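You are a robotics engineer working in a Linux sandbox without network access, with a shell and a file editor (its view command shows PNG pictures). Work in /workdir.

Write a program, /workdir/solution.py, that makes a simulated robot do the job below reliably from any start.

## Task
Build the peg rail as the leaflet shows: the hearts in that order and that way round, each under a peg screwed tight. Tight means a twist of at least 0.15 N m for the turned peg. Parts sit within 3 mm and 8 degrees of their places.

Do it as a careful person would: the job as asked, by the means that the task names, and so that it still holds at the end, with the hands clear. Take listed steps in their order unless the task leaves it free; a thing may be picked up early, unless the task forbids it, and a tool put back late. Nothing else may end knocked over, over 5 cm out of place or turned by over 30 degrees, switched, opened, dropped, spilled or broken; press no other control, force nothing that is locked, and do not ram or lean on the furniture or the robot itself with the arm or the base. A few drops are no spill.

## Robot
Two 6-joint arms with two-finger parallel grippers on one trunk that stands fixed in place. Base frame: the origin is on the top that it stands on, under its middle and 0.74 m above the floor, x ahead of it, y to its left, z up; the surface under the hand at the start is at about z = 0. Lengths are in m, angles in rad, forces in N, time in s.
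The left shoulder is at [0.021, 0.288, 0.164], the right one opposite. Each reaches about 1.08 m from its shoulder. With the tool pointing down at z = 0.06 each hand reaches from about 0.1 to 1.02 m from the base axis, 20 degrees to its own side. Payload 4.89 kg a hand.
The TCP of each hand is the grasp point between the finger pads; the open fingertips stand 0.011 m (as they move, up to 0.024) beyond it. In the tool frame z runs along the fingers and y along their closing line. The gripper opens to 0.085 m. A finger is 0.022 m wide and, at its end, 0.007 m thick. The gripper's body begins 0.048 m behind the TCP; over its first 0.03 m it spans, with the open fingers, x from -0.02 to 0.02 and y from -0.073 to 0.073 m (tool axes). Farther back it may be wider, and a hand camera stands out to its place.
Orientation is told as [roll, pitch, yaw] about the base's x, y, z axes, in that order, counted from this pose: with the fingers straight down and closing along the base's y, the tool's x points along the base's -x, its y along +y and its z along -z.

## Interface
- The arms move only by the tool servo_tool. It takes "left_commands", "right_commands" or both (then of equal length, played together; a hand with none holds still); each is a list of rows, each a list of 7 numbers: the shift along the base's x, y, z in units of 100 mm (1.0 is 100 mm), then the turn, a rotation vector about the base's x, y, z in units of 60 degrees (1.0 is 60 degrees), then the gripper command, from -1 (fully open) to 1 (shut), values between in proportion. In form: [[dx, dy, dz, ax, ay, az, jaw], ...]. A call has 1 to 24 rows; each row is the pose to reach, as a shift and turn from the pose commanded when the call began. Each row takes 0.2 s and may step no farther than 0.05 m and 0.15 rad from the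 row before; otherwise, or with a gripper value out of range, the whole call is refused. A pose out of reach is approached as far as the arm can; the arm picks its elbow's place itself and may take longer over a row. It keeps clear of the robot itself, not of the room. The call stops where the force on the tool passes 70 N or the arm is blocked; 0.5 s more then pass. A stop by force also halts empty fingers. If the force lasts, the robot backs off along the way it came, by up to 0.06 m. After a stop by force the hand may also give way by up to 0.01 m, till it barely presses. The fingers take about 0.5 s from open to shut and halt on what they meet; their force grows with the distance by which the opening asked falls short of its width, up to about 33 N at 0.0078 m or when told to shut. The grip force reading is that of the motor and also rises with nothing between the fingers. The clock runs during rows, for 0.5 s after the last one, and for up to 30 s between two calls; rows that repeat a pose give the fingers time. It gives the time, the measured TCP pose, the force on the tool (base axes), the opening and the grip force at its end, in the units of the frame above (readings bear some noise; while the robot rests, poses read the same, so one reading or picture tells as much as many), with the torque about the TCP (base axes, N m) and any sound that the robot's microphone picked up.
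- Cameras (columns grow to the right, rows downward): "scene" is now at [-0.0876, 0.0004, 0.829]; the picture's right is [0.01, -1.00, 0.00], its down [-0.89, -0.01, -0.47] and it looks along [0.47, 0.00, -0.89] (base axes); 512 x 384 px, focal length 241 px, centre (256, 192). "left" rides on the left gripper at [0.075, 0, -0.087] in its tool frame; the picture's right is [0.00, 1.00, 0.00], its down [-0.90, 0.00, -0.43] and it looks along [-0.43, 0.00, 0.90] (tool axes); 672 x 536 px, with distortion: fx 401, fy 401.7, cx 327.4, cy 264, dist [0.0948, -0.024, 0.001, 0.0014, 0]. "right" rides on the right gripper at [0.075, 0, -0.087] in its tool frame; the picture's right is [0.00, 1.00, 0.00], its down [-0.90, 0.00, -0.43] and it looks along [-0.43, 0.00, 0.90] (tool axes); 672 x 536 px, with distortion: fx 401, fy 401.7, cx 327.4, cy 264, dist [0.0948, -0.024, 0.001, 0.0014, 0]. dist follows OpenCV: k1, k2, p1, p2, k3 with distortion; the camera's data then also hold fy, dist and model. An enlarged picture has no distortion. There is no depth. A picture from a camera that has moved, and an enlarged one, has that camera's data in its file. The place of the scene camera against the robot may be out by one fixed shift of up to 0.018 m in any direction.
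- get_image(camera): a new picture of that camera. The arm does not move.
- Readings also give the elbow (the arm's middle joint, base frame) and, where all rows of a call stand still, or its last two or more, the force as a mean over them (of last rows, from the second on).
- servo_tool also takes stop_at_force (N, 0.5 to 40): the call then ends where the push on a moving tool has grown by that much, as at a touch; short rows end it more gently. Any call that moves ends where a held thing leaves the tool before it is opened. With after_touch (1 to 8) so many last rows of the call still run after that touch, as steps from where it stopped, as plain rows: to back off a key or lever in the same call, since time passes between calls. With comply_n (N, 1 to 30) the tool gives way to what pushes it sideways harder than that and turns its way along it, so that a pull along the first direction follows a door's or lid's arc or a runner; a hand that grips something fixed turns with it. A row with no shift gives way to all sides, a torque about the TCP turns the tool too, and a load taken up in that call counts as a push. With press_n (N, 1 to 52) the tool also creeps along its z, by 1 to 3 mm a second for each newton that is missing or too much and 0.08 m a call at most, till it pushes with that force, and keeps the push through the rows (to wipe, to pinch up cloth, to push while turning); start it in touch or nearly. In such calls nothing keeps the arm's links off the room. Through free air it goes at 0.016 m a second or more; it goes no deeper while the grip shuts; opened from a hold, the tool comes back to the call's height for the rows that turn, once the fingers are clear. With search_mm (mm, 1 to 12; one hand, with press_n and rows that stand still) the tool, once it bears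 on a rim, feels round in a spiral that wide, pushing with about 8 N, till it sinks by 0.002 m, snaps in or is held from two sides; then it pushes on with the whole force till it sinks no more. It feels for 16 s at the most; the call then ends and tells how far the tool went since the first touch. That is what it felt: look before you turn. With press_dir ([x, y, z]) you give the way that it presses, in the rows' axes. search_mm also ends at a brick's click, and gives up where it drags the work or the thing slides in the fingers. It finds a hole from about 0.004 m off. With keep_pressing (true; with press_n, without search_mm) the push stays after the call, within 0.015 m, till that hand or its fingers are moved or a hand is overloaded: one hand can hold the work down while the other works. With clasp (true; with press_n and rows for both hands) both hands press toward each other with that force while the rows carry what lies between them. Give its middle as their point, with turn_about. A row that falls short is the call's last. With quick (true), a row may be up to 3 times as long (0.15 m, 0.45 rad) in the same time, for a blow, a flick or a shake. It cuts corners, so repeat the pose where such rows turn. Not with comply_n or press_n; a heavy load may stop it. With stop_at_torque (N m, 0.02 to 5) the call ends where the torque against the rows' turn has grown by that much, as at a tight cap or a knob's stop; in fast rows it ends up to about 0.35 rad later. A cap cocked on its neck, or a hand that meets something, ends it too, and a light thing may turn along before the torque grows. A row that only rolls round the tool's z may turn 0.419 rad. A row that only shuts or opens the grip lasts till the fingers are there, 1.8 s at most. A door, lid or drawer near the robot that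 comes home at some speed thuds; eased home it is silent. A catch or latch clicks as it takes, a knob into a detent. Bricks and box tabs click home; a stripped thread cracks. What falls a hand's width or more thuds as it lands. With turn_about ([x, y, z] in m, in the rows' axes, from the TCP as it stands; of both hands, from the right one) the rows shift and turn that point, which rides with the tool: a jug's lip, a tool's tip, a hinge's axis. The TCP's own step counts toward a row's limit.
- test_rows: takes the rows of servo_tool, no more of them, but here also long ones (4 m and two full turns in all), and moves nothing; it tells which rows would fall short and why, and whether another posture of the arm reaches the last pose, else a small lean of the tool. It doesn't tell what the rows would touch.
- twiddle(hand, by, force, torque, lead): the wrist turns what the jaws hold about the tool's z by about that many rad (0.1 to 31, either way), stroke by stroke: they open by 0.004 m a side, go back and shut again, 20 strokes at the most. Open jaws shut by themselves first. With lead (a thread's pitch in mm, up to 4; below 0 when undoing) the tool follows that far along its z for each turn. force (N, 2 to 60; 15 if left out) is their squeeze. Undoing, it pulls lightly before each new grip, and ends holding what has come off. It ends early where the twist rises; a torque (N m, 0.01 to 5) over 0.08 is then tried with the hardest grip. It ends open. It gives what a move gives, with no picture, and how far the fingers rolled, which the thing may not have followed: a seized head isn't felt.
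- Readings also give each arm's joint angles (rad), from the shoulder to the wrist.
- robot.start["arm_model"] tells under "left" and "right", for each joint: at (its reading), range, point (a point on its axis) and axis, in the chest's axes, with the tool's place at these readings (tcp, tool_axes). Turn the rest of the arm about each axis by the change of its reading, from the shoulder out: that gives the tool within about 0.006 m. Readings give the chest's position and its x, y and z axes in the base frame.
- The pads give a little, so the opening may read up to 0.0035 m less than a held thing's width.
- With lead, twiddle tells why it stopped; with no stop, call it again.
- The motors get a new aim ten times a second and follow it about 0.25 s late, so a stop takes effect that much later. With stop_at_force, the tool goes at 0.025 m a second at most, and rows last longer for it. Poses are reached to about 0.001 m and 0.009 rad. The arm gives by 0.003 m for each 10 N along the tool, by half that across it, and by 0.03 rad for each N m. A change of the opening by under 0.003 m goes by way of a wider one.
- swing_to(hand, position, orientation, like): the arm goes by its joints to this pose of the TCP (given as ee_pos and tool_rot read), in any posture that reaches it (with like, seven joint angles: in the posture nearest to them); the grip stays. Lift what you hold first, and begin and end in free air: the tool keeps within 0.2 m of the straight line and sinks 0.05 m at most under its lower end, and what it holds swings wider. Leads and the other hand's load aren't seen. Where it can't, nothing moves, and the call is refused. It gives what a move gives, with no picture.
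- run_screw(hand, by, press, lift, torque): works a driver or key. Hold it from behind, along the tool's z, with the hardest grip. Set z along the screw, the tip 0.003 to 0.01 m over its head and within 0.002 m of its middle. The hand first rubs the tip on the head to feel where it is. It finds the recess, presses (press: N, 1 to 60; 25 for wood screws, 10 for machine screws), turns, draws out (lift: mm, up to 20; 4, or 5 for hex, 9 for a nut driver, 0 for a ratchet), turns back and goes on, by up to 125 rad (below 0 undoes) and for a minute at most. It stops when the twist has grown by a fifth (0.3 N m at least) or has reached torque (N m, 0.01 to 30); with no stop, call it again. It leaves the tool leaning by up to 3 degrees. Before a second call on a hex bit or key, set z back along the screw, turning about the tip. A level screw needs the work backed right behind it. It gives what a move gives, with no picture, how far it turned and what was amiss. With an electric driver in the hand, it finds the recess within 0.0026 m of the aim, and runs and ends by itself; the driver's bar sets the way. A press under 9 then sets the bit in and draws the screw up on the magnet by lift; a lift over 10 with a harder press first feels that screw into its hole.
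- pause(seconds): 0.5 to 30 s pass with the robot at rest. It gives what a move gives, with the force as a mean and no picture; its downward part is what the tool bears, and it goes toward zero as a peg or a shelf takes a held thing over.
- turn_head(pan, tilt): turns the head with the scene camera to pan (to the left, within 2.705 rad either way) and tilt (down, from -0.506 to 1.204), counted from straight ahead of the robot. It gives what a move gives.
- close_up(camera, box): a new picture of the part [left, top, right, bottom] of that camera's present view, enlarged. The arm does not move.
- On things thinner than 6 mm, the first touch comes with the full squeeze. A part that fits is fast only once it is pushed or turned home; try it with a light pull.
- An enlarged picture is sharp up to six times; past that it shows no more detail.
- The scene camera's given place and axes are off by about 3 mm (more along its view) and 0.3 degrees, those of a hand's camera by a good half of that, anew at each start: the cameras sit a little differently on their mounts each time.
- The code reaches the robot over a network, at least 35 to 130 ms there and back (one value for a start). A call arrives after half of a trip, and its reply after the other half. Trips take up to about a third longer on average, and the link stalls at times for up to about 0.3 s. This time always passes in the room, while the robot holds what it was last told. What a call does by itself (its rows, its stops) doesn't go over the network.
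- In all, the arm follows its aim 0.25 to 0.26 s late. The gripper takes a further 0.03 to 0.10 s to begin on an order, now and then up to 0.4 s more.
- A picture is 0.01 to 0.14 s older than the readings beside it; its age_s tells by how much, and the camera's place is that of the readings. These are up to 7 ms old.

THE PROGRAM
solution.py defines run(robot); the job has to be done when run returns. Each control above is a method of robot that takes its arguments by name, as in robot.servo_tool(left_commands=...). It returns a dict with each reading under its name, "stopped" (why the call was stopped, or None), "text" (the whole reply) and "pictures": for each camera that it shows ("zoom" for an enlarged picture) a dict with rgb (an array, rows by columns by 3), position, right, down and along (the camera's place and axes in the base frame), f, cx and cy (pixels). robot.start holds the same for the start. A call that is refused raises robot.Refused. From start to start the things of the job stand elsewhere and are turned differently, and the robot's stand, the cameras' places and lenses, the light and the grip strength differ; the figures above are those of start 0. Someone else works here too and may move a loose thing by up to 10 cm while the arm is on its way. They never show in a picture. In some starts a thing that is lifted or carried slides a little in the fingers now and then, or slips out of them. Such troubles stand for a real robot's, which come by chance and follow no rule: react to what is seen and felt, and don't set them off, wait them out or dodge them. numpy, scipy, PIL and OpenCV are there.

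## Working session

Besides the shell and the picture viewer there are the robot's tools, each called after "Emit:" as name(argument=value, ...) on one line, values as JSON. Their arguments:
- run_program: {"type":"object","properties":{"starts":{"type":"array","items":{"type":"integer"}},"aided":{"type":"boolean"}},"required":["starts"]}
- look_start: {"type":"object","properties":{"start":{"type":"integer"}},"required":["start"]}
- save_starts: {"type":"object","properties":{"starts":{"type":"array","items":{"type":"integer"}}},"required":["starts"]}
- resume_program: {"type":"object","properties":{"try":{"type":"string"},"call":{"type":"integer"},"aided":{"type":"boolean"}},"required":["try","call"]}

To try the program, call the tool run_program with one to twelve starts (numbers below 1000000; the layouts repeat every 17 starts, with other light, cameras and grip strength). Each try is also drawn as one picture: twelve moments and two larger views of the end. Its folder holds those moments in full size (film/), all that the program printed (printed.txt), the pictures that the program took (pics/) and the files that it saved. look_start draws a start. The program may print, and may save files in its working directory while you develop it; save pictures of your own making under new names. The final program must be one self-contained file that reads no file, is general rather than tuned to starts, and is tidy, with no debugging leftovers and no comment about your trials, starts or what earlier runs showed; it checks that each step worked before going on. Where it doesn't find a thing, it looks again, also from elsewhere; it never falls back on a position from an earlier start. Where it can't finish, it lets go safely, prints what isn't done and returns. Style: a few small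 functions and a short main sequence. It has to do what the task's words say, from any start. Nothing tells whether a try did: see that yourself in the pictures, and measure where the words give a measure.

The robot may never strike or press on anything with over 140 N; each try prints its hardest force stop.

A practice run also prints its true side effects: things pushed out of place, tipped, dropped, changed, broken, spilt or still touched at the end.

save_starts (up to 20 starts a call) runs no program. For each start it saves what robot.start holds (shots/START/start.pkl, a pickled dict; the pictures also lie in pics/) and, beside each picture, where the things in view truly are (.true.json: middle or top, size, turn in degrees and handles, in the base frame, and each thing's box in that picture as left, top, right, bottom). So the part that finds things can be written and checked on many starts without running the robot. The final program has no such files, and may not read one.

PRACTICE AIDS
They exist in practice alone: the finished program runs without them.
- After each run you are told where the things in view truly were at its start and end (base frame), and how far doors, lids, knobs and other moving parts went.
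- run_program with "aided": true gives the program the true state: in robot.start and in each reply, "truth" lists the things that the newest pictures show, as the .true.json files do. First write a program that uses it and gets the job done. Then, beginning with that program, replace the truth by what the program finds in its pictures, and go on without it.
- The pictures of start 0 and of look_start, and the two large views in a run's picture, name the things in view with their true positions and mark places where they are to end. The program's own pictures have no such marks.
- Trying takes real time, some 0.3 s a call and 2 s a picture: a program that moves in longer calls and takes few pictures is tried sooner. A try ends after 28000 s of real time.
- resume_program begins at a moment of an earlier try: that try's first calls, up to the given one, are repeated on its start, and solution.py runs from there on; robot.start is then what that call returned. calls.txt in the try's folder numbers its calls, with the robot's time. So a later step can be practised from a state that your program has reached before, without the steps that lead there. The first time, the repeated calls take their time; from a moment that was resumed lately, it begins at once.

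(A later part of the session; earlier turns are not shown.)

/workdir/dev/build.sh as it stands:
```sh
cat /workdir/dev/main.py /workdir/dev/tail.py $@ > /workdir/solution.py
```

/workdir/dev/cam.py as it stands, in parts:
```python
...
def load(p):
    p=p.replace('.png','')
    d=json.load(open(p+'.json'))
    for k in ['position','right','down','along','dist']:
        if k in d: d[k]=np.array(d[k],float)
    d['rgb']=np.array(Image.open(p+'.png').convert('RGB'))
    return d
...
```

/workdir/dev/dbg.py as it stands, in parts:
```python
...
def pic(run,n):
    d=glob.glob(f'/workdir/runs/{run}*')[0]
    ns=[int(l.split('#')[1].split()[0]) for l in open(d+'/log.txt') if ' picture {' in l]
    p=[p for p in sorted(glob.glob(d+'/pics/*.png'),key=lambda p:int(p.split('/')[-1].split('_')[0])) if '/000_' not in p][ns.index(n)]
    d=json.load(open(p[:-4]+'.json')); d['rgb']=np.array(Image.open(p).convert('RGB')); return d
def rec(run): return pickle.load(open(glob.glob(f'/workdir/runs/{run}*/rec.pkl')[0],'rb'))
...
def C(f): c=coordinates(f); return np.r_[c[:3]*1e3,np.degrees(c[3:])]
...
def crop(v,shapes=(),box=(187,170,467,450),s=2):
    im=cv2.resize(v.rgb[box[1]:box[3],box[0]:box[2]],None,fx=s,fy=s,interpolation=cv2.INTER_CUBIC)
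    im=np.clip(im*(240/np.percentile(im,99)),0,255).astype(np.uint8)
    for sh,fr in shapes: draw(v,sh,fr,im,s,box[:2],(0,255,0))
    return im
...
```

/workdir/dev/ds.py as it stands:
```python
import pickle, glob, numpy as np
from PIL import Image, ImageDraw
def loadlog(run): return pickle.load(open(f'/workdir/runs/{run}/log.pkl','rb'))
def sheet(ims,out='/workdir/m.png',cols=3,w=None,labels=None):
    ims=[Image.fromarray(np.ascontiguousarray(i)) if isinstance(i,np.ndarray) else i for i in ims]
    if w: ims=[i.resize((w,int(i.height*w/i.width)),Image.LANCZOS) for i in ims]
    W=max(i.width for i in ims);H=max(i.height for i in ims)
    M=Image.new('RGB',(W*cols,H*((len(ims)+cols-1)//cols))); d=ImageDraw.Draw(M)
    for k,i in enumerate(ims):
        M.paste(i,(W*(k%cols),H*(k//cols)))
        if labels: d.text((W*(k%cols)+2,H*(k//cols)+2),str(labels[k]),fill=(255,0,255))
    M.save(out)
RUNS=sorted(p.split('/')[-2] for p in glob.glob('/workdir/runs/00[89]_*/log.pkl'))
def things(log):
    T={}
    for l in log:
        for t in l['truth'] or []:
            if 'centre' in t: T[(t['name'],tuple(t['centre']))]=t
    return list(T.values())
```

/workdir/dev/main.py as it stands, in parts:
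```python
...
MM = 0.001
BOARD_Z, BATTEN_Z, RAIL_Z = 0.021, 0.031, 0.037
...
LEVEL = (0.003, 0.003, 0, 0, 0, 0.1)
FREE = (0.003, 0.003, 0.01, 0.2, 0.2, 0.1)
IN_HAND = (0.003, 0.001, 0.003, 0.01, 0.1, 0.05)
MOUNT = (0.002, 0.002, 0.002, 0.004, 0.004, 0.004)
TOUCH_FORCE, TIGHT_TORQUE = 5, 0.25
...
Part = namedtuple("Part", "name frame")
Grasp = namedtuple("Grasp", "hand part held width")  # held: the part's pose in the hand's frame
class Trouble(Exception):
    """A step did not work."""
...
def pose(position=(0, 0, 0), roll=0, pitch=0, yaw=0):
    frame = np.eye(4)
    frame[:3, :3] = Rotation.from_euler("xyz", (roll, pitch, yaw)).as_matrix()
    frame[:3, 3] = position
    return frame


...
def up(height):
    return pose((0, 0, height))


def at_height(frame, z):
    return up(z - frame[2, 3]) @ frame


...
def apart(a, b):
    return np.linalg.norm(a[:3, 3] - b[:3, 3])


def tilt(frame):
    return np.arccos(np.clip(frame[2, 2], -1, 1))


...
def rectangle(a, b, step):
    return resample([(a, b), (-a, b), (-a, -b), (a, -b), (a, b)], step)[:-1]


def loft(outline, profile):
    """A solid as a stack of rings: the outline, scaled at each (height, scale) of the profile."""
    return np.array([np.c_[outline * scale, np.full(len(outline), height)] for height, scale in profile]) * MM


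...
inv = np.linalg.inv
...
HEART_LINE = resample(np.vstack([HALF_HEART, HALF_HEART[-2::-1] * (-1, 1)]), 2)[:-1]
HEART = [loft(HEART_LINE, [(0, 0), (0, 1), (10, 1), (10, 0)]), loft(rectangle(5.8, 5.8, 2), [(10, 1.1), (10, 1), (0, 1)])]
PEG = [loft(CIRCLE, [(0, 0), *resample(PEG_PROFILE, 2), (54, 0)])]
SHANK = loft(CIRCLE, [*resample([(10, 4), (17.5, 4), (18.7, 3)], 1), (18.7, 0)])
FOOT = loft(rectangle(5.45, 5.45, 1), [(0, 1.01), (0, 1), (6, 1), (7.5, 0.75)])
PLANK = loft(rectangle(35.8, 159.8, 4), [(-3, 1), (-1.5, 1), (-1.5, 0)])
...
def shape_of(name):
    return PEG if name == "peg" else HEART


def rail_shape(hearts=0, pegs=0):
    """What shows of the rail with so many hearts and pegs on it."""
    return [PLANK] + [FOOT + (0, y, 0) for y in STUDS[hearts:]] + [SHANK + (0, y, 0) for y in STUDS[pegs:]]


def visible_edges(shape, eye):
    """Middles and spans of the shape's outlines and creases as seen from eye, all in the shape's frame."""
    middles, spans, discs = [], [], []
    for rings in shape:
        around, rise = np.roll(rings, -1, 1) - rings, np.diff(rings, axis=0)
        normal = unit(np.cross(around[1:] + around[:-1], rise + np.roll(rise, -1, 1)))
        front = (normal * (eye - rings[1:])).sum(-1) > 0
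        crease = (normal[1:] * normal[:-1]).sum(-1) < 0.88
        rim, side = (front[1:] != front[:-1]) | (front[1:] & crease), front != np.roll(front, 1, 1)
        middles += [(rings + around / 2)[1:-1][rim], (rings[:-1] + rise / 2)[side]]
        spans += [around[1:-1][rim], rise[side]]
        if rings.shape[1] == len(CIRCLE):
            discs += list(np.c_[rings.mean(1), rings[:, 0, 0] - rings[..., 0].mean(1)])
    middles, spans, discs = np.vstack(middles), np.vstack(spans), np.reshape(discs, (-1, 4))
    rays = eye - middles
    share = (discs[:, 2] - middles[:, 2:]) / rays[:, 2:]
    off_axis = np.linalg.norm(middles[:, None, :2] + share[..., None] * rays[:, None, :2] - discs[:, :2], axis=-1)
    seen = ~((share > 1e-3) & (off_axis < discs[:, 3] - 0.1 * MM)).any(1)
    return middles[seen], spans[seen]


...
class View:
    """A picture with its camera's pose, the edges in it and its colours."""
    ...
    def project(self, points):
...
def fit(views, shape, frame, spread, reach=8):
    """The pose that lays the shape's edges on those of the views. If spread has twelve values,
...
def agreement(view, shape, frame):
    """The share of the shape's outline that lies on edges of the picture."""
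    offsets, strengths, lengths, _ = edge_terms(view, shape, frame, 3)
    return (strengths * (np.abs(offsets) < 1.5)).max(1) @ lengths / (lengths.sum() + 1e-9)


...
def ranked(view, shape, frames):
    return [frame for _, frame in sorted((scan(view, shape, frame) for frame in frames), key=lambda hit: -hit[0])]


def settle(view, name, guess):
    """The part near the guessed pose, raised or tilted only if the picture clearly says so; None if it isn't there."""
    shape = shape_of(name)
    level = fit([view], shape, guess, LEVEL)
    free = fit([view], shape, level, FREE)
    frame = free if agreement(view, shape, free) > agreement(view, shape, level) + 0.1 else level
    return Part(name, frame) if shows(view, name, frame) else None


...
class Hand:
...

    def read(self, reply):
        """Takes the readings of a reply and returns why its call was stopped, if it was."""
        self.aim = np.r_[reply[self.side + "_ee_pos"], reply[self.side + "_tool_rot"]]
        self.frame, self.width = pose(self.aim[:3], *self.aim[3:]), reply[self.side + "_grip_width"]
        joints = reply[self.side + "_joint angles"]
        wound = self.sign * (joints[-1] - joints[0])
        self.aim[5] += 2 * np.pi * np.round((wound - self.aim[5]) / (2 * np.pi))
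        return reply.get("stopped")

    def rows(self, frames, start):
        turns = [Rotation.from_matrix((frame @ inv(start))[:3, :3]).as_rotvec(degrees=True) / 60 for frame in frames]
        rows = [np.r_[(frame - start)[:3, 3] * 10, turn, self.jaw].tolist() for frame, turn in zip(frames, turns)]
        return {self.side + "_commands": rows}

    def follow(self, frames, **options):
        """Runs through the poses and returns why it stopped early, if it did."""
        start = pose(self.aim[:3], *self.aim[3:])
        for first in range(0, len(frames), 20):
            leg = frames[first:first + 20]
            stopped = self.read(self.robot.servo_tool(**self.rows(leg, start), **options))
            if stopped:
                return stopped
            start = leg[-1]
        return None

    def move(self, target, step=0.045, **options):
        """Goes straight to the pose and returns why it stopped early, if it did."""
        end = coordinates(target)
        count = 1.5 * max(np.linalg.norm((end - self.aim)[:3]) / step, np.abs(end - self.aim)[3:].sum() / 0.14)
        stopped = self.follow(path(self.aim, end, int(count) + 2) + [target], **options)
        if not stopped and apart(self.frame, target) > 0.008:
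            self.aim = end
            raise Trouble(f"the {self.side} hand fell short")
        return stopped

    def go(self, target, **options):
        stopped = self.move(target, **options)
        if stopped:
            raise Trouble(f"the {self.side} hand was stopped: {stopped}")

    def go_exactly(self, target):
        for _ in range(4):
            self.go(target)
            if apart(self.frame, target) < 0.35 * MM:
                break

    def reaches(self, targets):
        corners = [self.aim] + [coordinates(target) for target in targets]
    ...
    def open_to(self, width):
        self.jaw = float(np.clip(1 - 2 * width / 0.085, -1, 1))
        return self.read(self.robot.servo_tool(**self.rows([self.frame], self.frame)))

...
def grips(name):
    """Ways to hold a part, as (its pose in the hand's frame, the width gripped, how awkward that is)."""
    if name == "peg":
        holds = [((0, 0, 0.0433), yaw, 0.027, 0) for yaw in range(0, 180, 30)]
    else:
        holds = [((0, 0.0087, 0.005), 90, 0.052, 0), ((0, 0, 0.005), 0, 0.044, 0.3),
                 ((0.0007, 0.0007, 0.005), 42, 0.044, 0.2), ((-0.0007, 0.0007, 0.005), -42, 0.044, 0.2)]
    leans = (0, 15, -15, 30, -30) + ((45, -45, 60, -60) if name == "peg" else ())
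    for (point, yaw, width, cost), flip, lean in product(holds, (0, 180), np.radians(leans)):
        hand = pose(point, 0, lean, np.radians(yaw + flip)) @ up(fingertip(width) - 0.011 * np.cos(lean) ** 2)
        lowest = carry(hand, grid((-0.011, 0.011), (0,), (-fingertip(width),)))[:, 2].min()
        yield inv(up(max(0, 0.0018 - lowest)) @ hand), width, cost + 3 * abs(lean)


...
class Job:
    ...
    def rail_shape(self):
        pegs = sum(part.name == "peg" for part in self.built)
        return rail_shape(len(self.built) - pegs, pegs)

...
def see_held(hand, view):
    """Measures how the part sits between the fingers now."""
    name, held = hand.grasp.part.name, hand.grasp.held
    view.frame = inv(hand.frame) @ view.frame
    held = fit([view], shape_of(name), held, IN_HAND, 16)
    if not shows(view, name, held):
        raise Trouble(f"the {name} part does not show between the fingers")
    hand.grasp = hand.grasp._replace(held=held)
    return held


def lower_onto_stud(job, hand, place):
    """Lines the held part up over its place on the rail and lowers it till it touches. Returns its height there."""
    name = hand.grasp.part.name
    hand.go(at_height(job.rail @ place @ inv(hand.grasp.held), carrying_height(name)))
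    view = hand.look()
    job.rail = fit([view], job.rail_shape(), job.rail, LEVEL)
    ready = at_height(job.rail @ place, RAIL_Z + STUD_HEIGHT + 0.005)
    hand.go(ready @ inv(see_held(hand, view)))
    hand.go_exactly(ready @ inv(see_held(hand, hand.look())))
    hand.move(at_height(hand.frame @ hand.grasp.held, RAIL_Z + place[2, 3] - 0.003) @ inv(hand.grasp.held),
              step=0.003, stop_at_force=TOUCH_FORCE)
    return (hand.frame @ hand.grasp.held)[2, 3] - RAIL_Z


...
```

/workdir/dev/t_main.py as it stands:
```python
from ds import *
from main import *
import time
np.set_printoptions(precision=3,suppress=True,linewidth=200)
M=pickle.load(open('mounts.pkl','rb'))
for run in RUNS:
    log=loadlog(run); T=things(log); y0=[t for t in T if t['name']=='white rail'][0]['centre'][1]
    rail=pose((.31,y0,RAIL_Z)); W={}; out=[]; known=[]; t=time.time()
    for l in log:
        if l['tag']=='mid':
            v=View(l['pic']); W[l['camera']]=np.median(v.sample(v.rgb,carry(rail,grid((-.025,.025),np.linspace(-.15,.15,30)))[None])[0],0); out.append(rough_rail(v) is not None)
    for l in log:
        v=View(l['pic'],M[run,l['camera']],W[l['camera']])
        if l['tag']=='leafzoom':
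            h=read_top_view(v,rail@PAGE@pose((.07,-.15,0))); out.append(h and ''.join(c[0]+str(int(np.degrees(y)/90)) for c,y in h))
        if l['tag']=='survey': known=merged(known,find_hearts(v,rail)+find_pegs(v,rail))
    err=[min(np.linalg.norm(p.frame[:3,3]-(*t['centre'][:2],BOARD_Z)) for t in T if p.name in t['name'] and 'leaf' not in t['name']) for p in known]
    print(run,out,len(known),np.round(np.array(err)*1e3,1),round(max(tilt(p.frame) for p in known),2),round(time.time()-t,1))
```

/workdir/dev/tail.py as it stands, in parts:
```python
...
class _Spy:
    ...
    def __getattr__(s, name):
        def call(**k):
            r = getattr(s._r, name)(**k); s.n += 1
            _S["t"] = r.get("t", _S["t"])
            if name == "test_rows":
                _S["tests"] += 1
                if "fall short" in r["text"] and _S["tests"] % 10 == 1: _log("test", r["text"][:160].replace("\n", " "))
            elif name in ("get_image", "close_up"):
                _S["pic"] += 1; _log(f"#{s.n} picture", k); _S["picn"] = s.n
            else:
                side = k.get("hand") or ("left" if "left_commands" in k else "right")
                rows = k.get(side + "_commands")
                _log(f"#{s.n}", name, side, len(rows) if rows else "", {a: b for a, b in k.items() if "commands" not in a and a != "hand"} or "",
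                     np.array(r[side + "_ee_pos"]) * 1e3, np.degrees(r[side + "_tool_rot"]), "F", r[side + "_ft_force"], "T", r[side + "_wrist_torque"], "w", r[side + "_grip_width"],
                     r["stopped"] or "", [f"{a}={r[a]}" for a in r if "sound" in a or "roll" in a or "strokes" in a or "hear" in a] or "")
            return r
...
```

```bash
cd /workdir/dev; cat > t_view.py <<'E'
from dbg import *
from ds import *
M=pickle.load(open('mounts.pkl','rb')); E=[]
for run in RUNS:
    log=loadlog(run); y0=[t for t in things(log) if t['name']=='white rail'][0]['centre'][1]
    for cam in ('left','right'):
        vs=[View(l['pic']) for l in log if l['camera']==cam and l['tag'] in('calib','mid')]
        f0=vs[0].frame.copy()
        fr=fit(vs,[PLANK],pose((0.31,y0,RAIL_Z)),LEVEL+MOUNT,16); fr=fit(vs,rail_shape(),fr,LEVEL+MOUNT,6)
        m=inv(f0)@vs[0].frame
        e=[C(inv(fr)@fit([v],rail_shape(),fr,LEVEL))[[0,1,5]] for v in vs]
        hv=[View(l['pic'],m) for l in log if l['camera']==cam and l['tag'].startswith('hover')]
        hv=[v for v in hv if agreement(v,rail_shape()[1:],fr)>.2]
        E.append(e); 
        if hv: print(np.array([C(inv(fr)@fit([v],rail_shape(),fr,LEVEL))[[0,1]] for v in hv]).ravel(),end='')
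E=np.array(E); print(); print(E.mean(0),E.std(0),sep='\n')
E
python3 t_view.py
```

```text
[ 0.24 -0.3 ][-0.06 -0.64][0.01 0.15 0.03 0.25][ 0.09 -0.16  0.28 -0.14][ 0.16 -0.06][ 0.05  0.01 -0.16 -0.18 -0.12 -0.07  0.1  -0.1 ][-0.51  0.06][-0.03 -0.18][ 0.14 -0.11 -0.26 -0.06][-0.31 -0.01][-0.37 -0.07][-0.07  0.26][0.08 0.02]
[[-0.09  0.01  0.01]
 [-0.01 -0.03  0.  ]
 [ 0.01  0.08 -0.04]
 [ 0.02 -0.03  0.04]]
[[0.04 0.07 0.02]
 [0.05 0.08 0.01]
 [0.04 0.11 0.03]
 [0.03 0.15 0.02]]
```

```bash
cd /workdir/dev; python3 - <<'E'
s=open('main.py').read()
def rep(a,b,cnt=1):
    global s
    assert s.count(a)>=1,a
    s=s.replace(a,b)
rep("loft(rectangle(5.8, 5.8, 2), [(10, 1.1), (10, 1), (0, 1)])]","\n         loft(rectangle(5.8, 5.8, 2), [(10, 1.1), (10, 1), (9.9, 0.97)])]")
rep("(10, 0)]), \n","(10, 0)]),\n")
rep("[(0, 1.01), (0, 1), (6, 1), (7.5, 0.75)]","[(0, 0), (0, 1), (6, 1), (7.5, 0.75)]")
rep("crease = (normal[1:] * normal[:-1]).sum(-1) < 0.88","bend = (normal[1:] * normal[:-1]).sum(-1)\n        crease = (bend < 0.88) & (bend > 0.2)")
rep('''[((0, 0.0087, 0.005), 90, 0.052, 0), ((0, 0, 0.005), 0, 0.044, 0.3),
                 ((0.0007, 0.0007, 0.005), 42, 0.044, 0.2), ((-0.0007, 0.0007, 0.005), -42, 0.044, 0.2)]''',
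'''[((0, 0.0087, 0.005), 90, 0.0516, 0), ((0, -0.0006, 0.005), 0, 0.0438, 0.6),
                 ((0.0047, 0.0035, 0.005), -44, 0.0443, 0), ((-0.0047, 0.0035, 0.005), 44, 0.0443, 0)]''')
rep('''    def read(self, reply):
        """Takes the readings of a reply and returns why its call was stopped, if it was."""
        self.aim = np.r_[reply[self.side + "_ee_pos"], reply[self.side + "_tool_rot"]]
        self.frame, self.width = pose(self.aim[:3], *self.aim[3:]), reply[self.side + "_grip_width"]
        joints = reply[self.side + "_joint angles"]
        wound = self.sign * (joints[-1] - joints[0])
        self.aim[5] += 2 * np.pi * np.round((wound - self.aim[5]) / (2 * np.pi))
        return reply.get("stopped")
''','''    def read(self, reply):
        """Takes the readings of a reply and returns why its call was stopped, if it was."""
        self.measured = np.r_[reply[self.side + "_ee_pos"], reply[self.side + "_tool_rot"]]
        self.frame, self.width = pose(self.measured[:3], *self.measured[3:]), reply[self.side + "_grip_width"]
        joints = reply[self.side + "_joint angles"]
        wound = self.sign * (joints[-1] - joints[0])
        self.measured[5] += 2 * np.pi * np.round((wound - self.measured[5]) / (2 * np.pi))
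        self.aim = self.measured
        return reply.get("stopped")
''')
rep('''        if not stopped and apart(self.frame, target) > 0.008:
            self.aim = end
            raise Trouble(f"the {self.side} hand fell short")
        return stopped
''','''        if not stopped and apart(self.frame, target) > 0.008:
            self.aim = end
            raise Trouble(f"the {self.side} hand fell short")
        if not stopped:
            self.aim = end + 0.3 * (self.measured - end)  # rows count from the commanded pose, which readings scatter about
        return stopped
''')
rep('''    def go_exactly(self, target):
        for _ in range(4):
            self.go(target)
            if apart(self.frame, target) < 0.35 * MM:
                break

''','')
rep("go_exactly","go")
rep('''        self.jaw = float(np.clip(1 - 2 * width / 0.085, -1, 1))
        return self.read(self.robot.servo_tool(**self.rows([self.frame], self.frame)))''','''        self.jaw, aim = float(np.clip(1 - 2 * width / 0.085, -1, 1)), self.aim
        if not self.follow([pose(aim[:3], *aim[3:])]):
            self.aim = aim''')
rep('''    held = fit([view], shape_of(name), held, IN_HAND, 16)
''','''    pads = up(-0.015)
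    slid = [up(drop) @ pads @ pose(pitch=pitch) @ inv(pads) @ held
            for drop in (-0.004, 0, 0.004) for pitch in np.radians(range(-40, 41, 10))]
    fits = [fit([view], shape_of(name), guess, IN_HAND) for guess in [held] + ranked(view, shape_of(name), slid)[:3]]
    held = max(fits, key=lambda frame: agreement(view, shape_of(name), frame))
''')
rep('''    hand.move(at_height(hand.frame @ hand.grasp.held, RAIL_Z + place[2, 3] - 0.003) @ inv(hand.grasp.held),
              step=0.003, stop_at_force=TOUCH_FORCE)''','''    hand.move(job.rail @ place @ up(-0.003) @ inv(hand.grasp.held), step=0.003, stop_at_force=TOUCH_FORCE)''')
rep("for first in range(0, len(frames), 20):\n            leg = frames[first:first + 20]","for first in range(0, len(frames), 22):\n            leg = frames[first:first + 22]")
rep("np.abs(end - self.aim)[3:].sum() / 0.14)","np.abs(end - self.aim)[3:].sum() / 0.135)")
open('main.py','w').write(s)
E
python3 t_main.py; cat > t_held.py <<'E'
from dbg import *
import types
ims=[];lab=[]
for run in sys.argv[1].split(','):
  for r in rec(run)[int(sys.argv[2]):int(sys.argv[3])]:
    v=View(pic(run,r['pic']),r['mount'],r['white'])
    h=types.SimpleNamespace(frame=r['hand'],grasp=Grasp(None,Part(r['name'],None),r['before'],0))
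    try: f=see_held(h,v)
    except Trouble as e: print(e); f=r['before']
    print(r['pic'],r['name'],C(f),round(agreement(v,shape_of(r['name']),f),2))
    ims.append(crop(v,[(shape_of(r['name']),f)])); lab.append(r['pic'])
sheet(ims,cols=3,labels=lab)
E
python3 t_held.py 011 0 6
```

```text
008_start1 [True, True, 'r-1t-1y-1p-1', 'r-1t-1y-1p-1'] 8 [0.7 0.9 1.2 5.1 0.7 0.4 7.3 0.6] 0.18 4.0
008_start5 [True, True, 'r-1t-1y-1p-1', 'r-1t-1y-1p-1'] 8 [1.2 0.8 0.9 1.2 1.2 1.9 0.7 0.6] 0.0 4.0
008_start9 [True, True, 'r-1t-1y-1p-1', 'r-1t-1y-1p-1'] 8 [0.5 1.1 0.6 0.6 0.4 0.9 0.6 0.4] 0.0 4.0
009_start10 [True, True, 'r-1t-1y-1p-1', 'r-1t-1y-1p-1'] 8 [ 1.6  1.   0.6  0.6  1.1  0.9 13.3  0.3] 0.1 3.9
009_start11 [True, True, 'r-1t-1y-1p-1', 'r-1t-1y-1p-1'] 8 [1.2 1.1 0.8 0.9 1.  0.9 0.3 0.6] 0.0 4.1
009_start12 [True, True, 'r-1t-1y-1p-1', 'r-1t-1y-1p-1'] 8 [0.8 1.  0.8 0.5 0.6 0.8 0.4 0.4] 0.0 4.1
009_start14 [True, True, 'r-1t-1y-1p-1', 'r-1t-1y-1p-1'] 8 [0.1 0.7 0.8 0.7 0.9 0.3 0.5 0.5] 0.0 3.9
009_start16 [True, True, 'r-1t-1y-1p-1', 'r-1t-1y-1p-1'] 8 [0.5 1.2 0.8 0.9 0.7 1.1 0.6 0.5] 0.0 4.0
009_start2 [True, True, 'r-1t-1y-1p-1', 'r-1t-1y-1p-1'] 8 [1.  3.9 0.7 0.7 0.8 1.  0.5 0.3] 0.19 4.1
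009_start3 [True, True, 'r-1t-1y-1p-1', 'r-1t-1y-1p-1'] 8 [1.  1.7 1.6 1.1 0.9 0.9 0.5 0.5] 0.0 4.3
009_start4 [True, True, 'r-1t-1y-1p-1', 'r-1t-1y-1p-1'] 8 [ 1.2  0.7  0.7  0.6  0.8 12.2  0.6  0.6] 0.08 4.2
009_start6 [True, True, 'r-1t-1y-1p-1', 'r-1t-1y-1p-1'] 8 [ 1.4  0.9  1.2  1.1 10.8  1.4  0.7  0.3] 0.12 4.6
009_start7 [True, True, 'r-1t-1y-1p-1', 'r-1t-1y-1p-1'] 8 [0.8 1.3 1.  0.9 1.2 0.1 0.3 0.4] 0.0 4.8
009_start8 [True, True, 'r-1t-1y-1p-1', 'r-1t-1y-1p-1'] 8 [0.1 0.4 1.2 1.2 0.9 0.4 1.3 0.6] 0.0 4.5
95 red [  -0.88    5.59  -24.09    0.86    1.38 -137.66] 0.84
119 red [  -1.39    6.44  -23.25   -4.71   -0.26 -137.39] 0.82
121 red [  -1.85    6.82  -22.95   -5.67    0.11 -137.09] 0.82
128 red [  -1.76    6.79  -22.84   -6.19    0.62 -136.85] 0.81
154 red [  -0.42    5.74  -24.13   -0.51   -0.24 -137.04] 0.8
155 red [  -0.15    5.73  -24.39   -0.09    0.03 -137.27] 0.8
```

View /workdir/m.png

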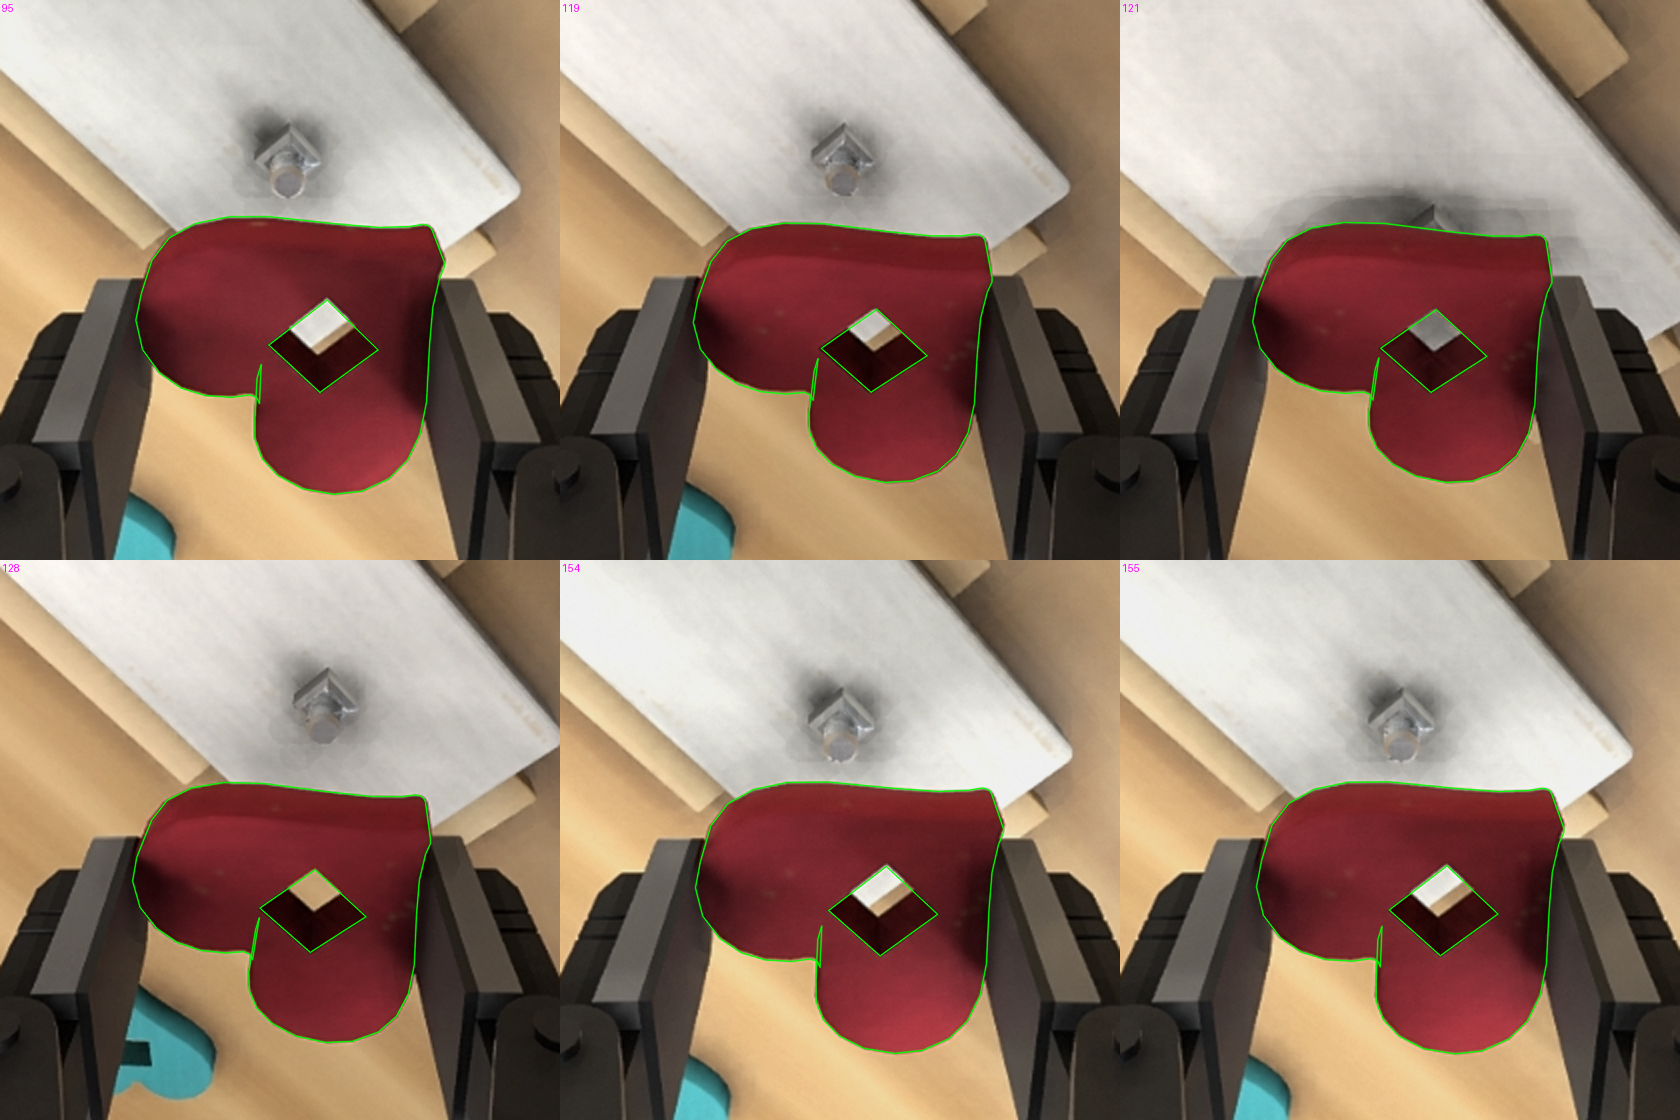

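```bash
cd /workdir/dev; sed -i 's/IN_HAND = (0.003, 0.001, 0.003, 0.01, 0.1, 0.05)/IN_HAND = (0.003, 0.002, 0.003, 0.05, 0.1, 0.05)/' main.py; cat > t_tilt.py <<'E'
from dbg import *
from ds import *
M=pickle.load(open('mounts.pkl','rb')); ims=[];R={}
for run in RUNS:
    log=loadlog(run); T=things(log); y0=[t for t in T if t['name']=='white rail'][0]['centre'][1]
    for l in log:
        if l['tag'][:5] not in ('surve','hover'): continue
        v=View(l['pic'],M[run,l['camera']])
        for t in T:
            if 'heart' not in t['name'] and 'turned' not in t['name']: continue
            sh=PEG if 'turned' in t['name'] else HEART
            g=pose((*t['centre'][:2],BOARD_Z),yaw=np.radians(t['yaw']))
            c=v.project(g[:3,3])
            if not(60<c[0]<610 and 60<c[1]<300): continue
            if l['tag'][:5]=='hover' and abs(c[0]-327)>60: continue
            a=fit([v],sh,g,LEVEL); b=fit([v],sh,a,FREE)
            qa,qb=agreement(v,sh,a),agreement(v,sh,b)
            if qa<.3: continue
            R.setdefault((l['tag'][:5],sh is PEG),[]).append([qa,qb-qa,(b[2,3]-BOARD_Z)*1e3,np.degrees(tilt(b))])
            if qb-qa>.06 and len(ims)<12:
                c=c.astype(int); box=(c[0]-45,c[1]-45,c[0]+45,c[1]+45)
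                ims+= [crop(v,[(sh,a)],box,4),crop(v,[(sh,b)],box,4)]
for k in R: r=np.array(R[k]); print(k,len(r),r.mean(0),r.std(0),r.min(0),r.max(0))
sheet(ims,cols=4)
E
python3 t_tilt.py
```

```text
('surve', False) 60 [ 0.76  0.02 -1.4   2.27] [0.04 0.04 2.77 2.32] [  0.65  -0.02 -11.2    0.26] [ 0.93  0.15  5.15 12.23]
('surve', True) 48 [ 0.58  0.02 -3.35  1.22] [0.07 0.03 2.48 1.06] [ 0.48 -0.01 -7.62  0.15] [0.83 0.2  7.16 5.02]
('hover', False) 53 [ 0.84  0.01 -0.95  1.15] [0.05 0.03 1.77 0.84] [ 0.71 -0.02 -6.35  0.07] [0.96 0.13 1.92 3.85]
('hover', True) 55 [ 0.6   0.01 -2.23  0.44] [0.05 0.02 0.84 0.2 ] [ 0.51 -0.02 -4.18  0.09] [0.72 0.07 0.11 1.1 ]
```

View /workdir/m.png

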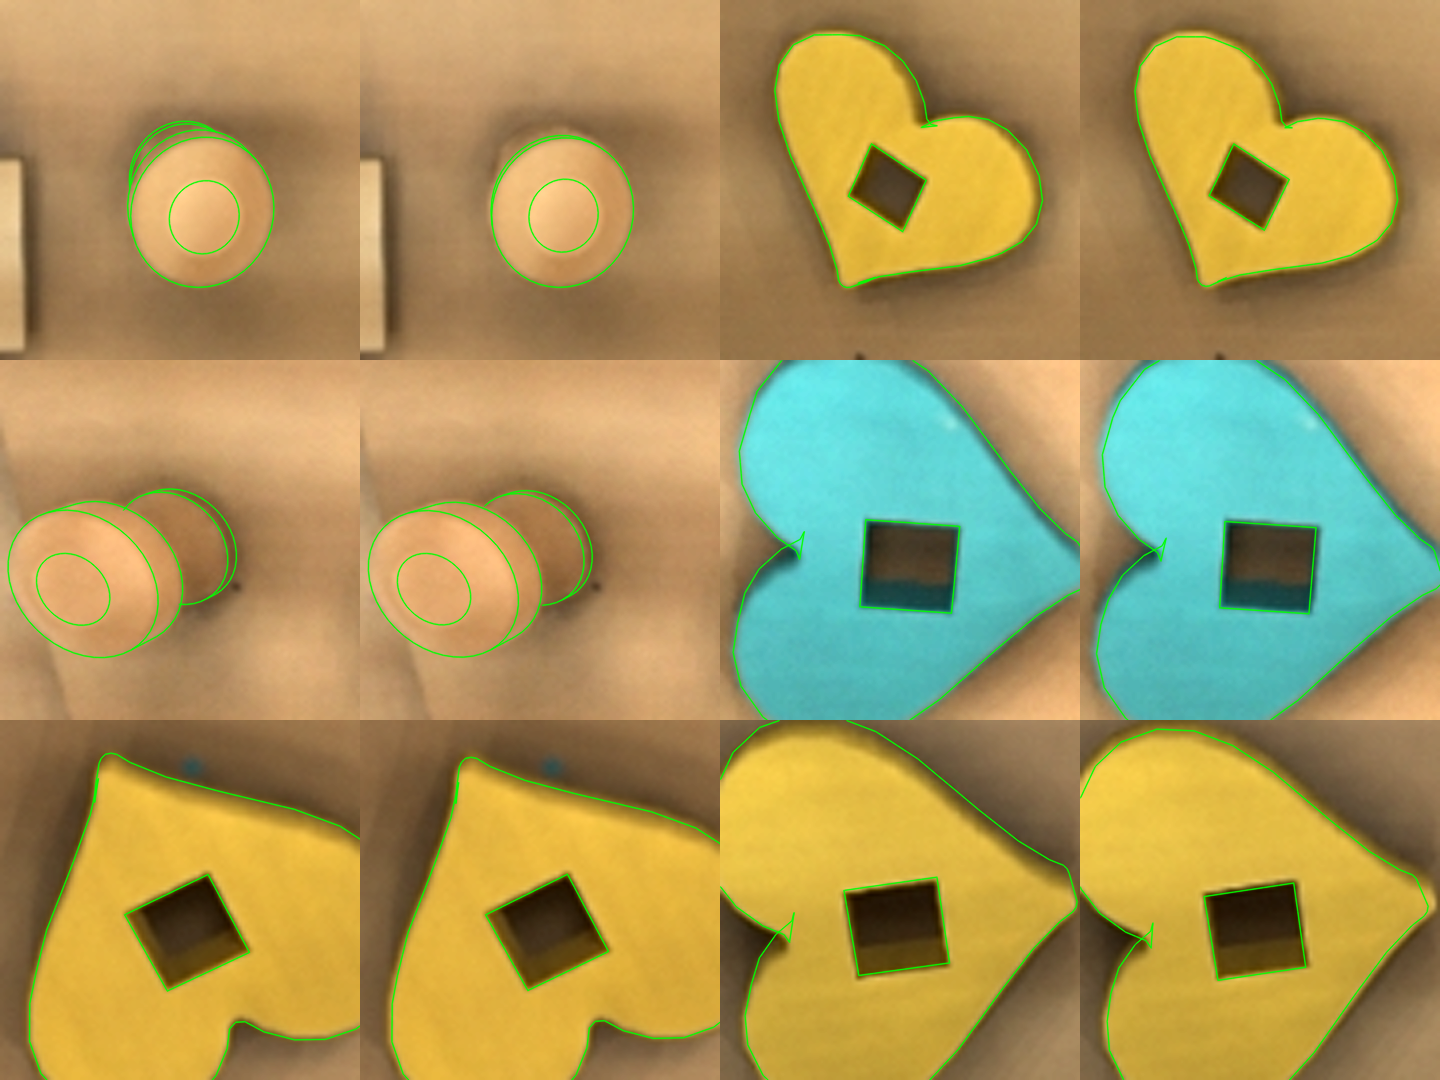

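```bash
cd /workdir/dev; python3 - <<'E'
s=open('main.py').read()
def rep(a,b,cnt=1):
    global s
    assert s.count(a)>=1,a
    s=s.replace(a,b)
rep("frame = free if agreement(view, shape, free) > agreement(view, shape, level) + 0.1 else level","frame = free if agreement(view, shape, free) > 1.4 * agreement(view, shape, level) else level")
open('main.py','w').write(s)
s=open('tail.py').read()
rep('''r["stopped"] or ""''','''(r["stopped"] or "")[:90].replace("the force on the tool changed by as much as was asked","TOUCH")''')
open('tail.py','w').write(s)
E
python3 t_main.py | cut -c1-12,55-; sh build.sh
```

```text
008_start1 [] 8 [0.7 0.9 1.2 1.  0.7 0.4 0.5 0.6] 0.0 4.1
008_start5 [] 8 [1.2 0.8 0.9 1.2 1.2 1.9 0.7 0.6] 0.0 4.0
008_start9 [] 8 [0.5 1.1 0.6 0.6 0.4 0.9 0.6 0.4] 0.0 4.1
009_start10 '] 8 [1.6 1.  0.6 0.6 1.1 0.9 0.3 0.3] 0.0 4.2
009_start11 '] 8 [1.2 1.1 0.8 0.9 1.  0.9 0.3 0.6] 0.0 4.3
009_start12 '] 8 [0.8 1.  0.8 0.5 0.6 0.8 0.4 0.4] 0.0 4.2
009_start14 '] 8 [0.1 0.7 0.8 0.7 0.9 0.3 0.5 0.5] 0.0 4.2
009_start16 '] 8 [0.5 1.2 0.8 0.9 0.7 1.1 0.6 0.5] 0.0 4.1
009_start2 [] 8 [1.  0.7 0.7 0.7 0.8 1.  0.5 0.3] 0.0 4.2
009_start3 [] 8 [1.  1.7 1.6 1.1 0.9 0.9 0.5 0.5] 0.0 4.4
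009_start4 [] 8 [1.2 0.7 0.7 0.6 0.8 0.9 0.6 0.6] 0.0 4.2
009_start6 [] 8 [1.4 0.9 1.2 1.1 1.4 1.4 0.7 0.3] 0.0 4.5
009_start7 [] 8 [0.8 1.3 1.  0.9 1.2 0.1 0.3 0.4] 0.0 4.3
009_start8 [] 8 [0.1 0.4 1.2 1.2 0.9 0.4 1.3 0.6] 0.0 4.2
```

Emit:
run_program(starts=[0,3])

```text
start 0: the program ran to its end; ended at 426 s after 227 calls; force stops 0; side effects: pr peg1 is still touched; picture: runs/013_start0/film.png
truly, at the start (base frame, m): red rail heart middle [0.398, -0.016, 0.026], turned 5.0 degrees; teal rail heart middle [0.445, 0.105, 0.026], turned -42.0 degrees; yellow rail heart middle [0.222, -0.077, 0.026], turned -110.0 degrees; purple rail heart middle [0.231, 0.159, 0.026], turned 118.0 degrees; turned peg middle [0.343, 0.199, 0.048], turned 159.0 degrees; turned peg middle [0.426, -0.081, 0.048], turned 132.0 degrees; turned peg middle [0.457, -0.165, 0.048], turned -139.0 degrees; turned peg middle [0.338, -0.332, 0.048], turned 175.0 degrees; peg rail leaflet middle [0.597, -0.065, 0.133], turned -90.0 degrees; art brush middle [0.643, 0.477, 0.125], turned -155.0 degrees; art brush middle [0.632, 0.484, 0.126], turned -152.0 degrees; rail jig board middle [0.35, -0.065, 0.016], turned -90.0 degrees; white rail middle [0.31, -0.065, 0.038], turned -90.0 degrees; art brush middle [0.632, 0.502, 0.126], turned 159.0 degrees; thread spool middle [0.66, -0.615, 0.022], turned 90.0 degrees; blue sock middle [0.349, 0.395, 0.004], its own corners (two of the hem, then the upper outer ends) [[0.208, 0.433, 0.005], [0.341, 0.33, 0.005], [0.501, 0.402, 0.006], [0.474, 0.452, 0.007]], the middle of its top edge [0.321, 0.4, 0.001], 100% lying open
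truly, at the end (base frame, m): red rail heart middle [0.43, -0.006, 0.042], turned -81.0 degrees; teal rail heart middle [0.442, -0.08, 0.042], turned -81.0 degrees; yellow rail heart middle [0.454, -0.154, 0.042], turned -81.0 degrees; purple rail heart middle [0.466, -0.228, 0.042], turned -81.0 degrees; turned peg middle [0.343, 0.199, 0.048], turned 159.0 degrees; turned peg middle [0.431, -0.005, 0.081], turned 34.0 degrees; turned peg middle [0.511, -0.149, 0.047], turned -145.0 degrees; turned peg middle [0.338, -0.332, 0.048], turned 175.0 degrees; rail jig board middle [0.35, -0.065, 0.016], turned -90.0 degrees; white rail middle [0.448, -0.117, 0.038], turned -81.0 degrees; peg rail leaflet middle [0.598, -0.065, 0.133], turned -90.0 degrees; art brush middle [0.632, 0.484, 0.126], turned -152.0 degrees; art brush middle [0.643, 0.477, 0.125], turned -155.0 degrees; art brush middle [0.632, 0.502, 0.126], turned 159.0 degrees; blue sock middle [0.349, 0.395, 0.004], its own corners (two of the hem, then the upper outer ends) [[0.208, 0.433, 0.005], [0.341, 0.33, 0.005], [0.501, 0.402, 0.006], [0.474, 0.452, 0.007]], the middle of its top edge [0.321, 0.4, 0.001], 100% lying open
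the fingers did not close on the red part
the purple heart did not go down on its stud
the peg's thread did not take
Not finished: the right hand fell short
t 425.5 pictures 50 tests 24 cpu 25

start 3: the program ran to its end; ended at 921 s after 375 calls; force stops 0; side effects: pr peg2 is still touched; picture: runs/013_start3/film.png
truly, at the start (base frame, m): red rail heart middle [0.438, -0.075, 0.026], turned -151.0 degrees; teal rail heart middle [0.403, 0.055, 0.026], turned 137.0 degrees; yellow rail heart middle [0.229, -0.306, 0.026], turned 78.0 degrees; purple rail heart middle [0.251, 0.212, 0.026], turned 172.0 degrees; turned peg middle [0.451, 0.276, 0.048], turned -98.0 degrees; turned peg middle [0.381, 0.224, 0.048], turned 114.0 degrees; turned peg middle [0.298, -0.31, 0.048], turned 17.0 degrees; peg rail leaflet middle [0.597, -0.065, 0.133], turned -90.0 degrees; thread spool middle [0.66, -0.615, 0.022], turned 90.0 degrees; tea towel middle [0.357, -0.55, 0.021], its own corners [[0.471, -0.461, 0.014], [0.468, -0.547, 0.01], [0.261, -0.643, 0.001], [0.388, -0.509, 0.046]], 21% lying open; rail jig board middle [0.35, -0.065, 0.016], turned -90.0 degrees; white rail middle [0.31, -0.065, 0.038], turned -90.0 degrees
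truly, at the end (base frame, m): red rail heart middle [0.278, -0.009, 0.058], turned 2.0 degrees; teal rail heart middle [0.353, -0.007, 0.052], turned 2.0 degrees; yellow rail heart middle [0.428, -0.005, 0.047], turned 2.0 degrees; purple rail heart middle [0.503, -0.002, 0.042], turned 2.0 degrees; turned peg middle [0.355, -0.006, 0.084], turned 138.0 degrees; turned peg middle [0.281, -0.008, 0.09], turned -95.0 degrees; turned peg middle [0.431, -0.004, 0.086], turned -11.0 degrees; turned peg middle [0.23, -0.367, 0.048], turned -20.0 degrees; white rail middle [0.39, -0.005, 0.046], turned 2.0 degrees; rail jig board middle [0.35, -0.065, 0.016], turned -90.0 degrees; peg rail leaflet middle [0.638, -0.067, 0.133], turned -93.0 degrees; art brush middle [0.632, 0.484, 0.126], turned -152.0 degrees; art brush middle [0.643, 0.477, 0.125], turned -155.0 degrees; art brush middle [0.632, 0.502, 0.126], turned 159.0 degrees; blue sock middle [0.349, 0.395, 0.004], its own corners (two of the hem, then the upper outer ends) [[0.208, 0.433, 0.005], [0.341, 0.33, 0.005], [0.501, 0.402, 0.006], [0.474, 0.452, 0.007]], the middle of its top edge [0.321, 0.4, 0.001], 100% lying open
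the fingers did not close on the red part
the teal heart did not go down on its stud
the yellow heart did not go down on its stud
the purple heart did not go down on its stud
the peg's thread did not take
Not finished: the right hand fell short
t 920.5 pictures 74 tests 46 cpu 40
```

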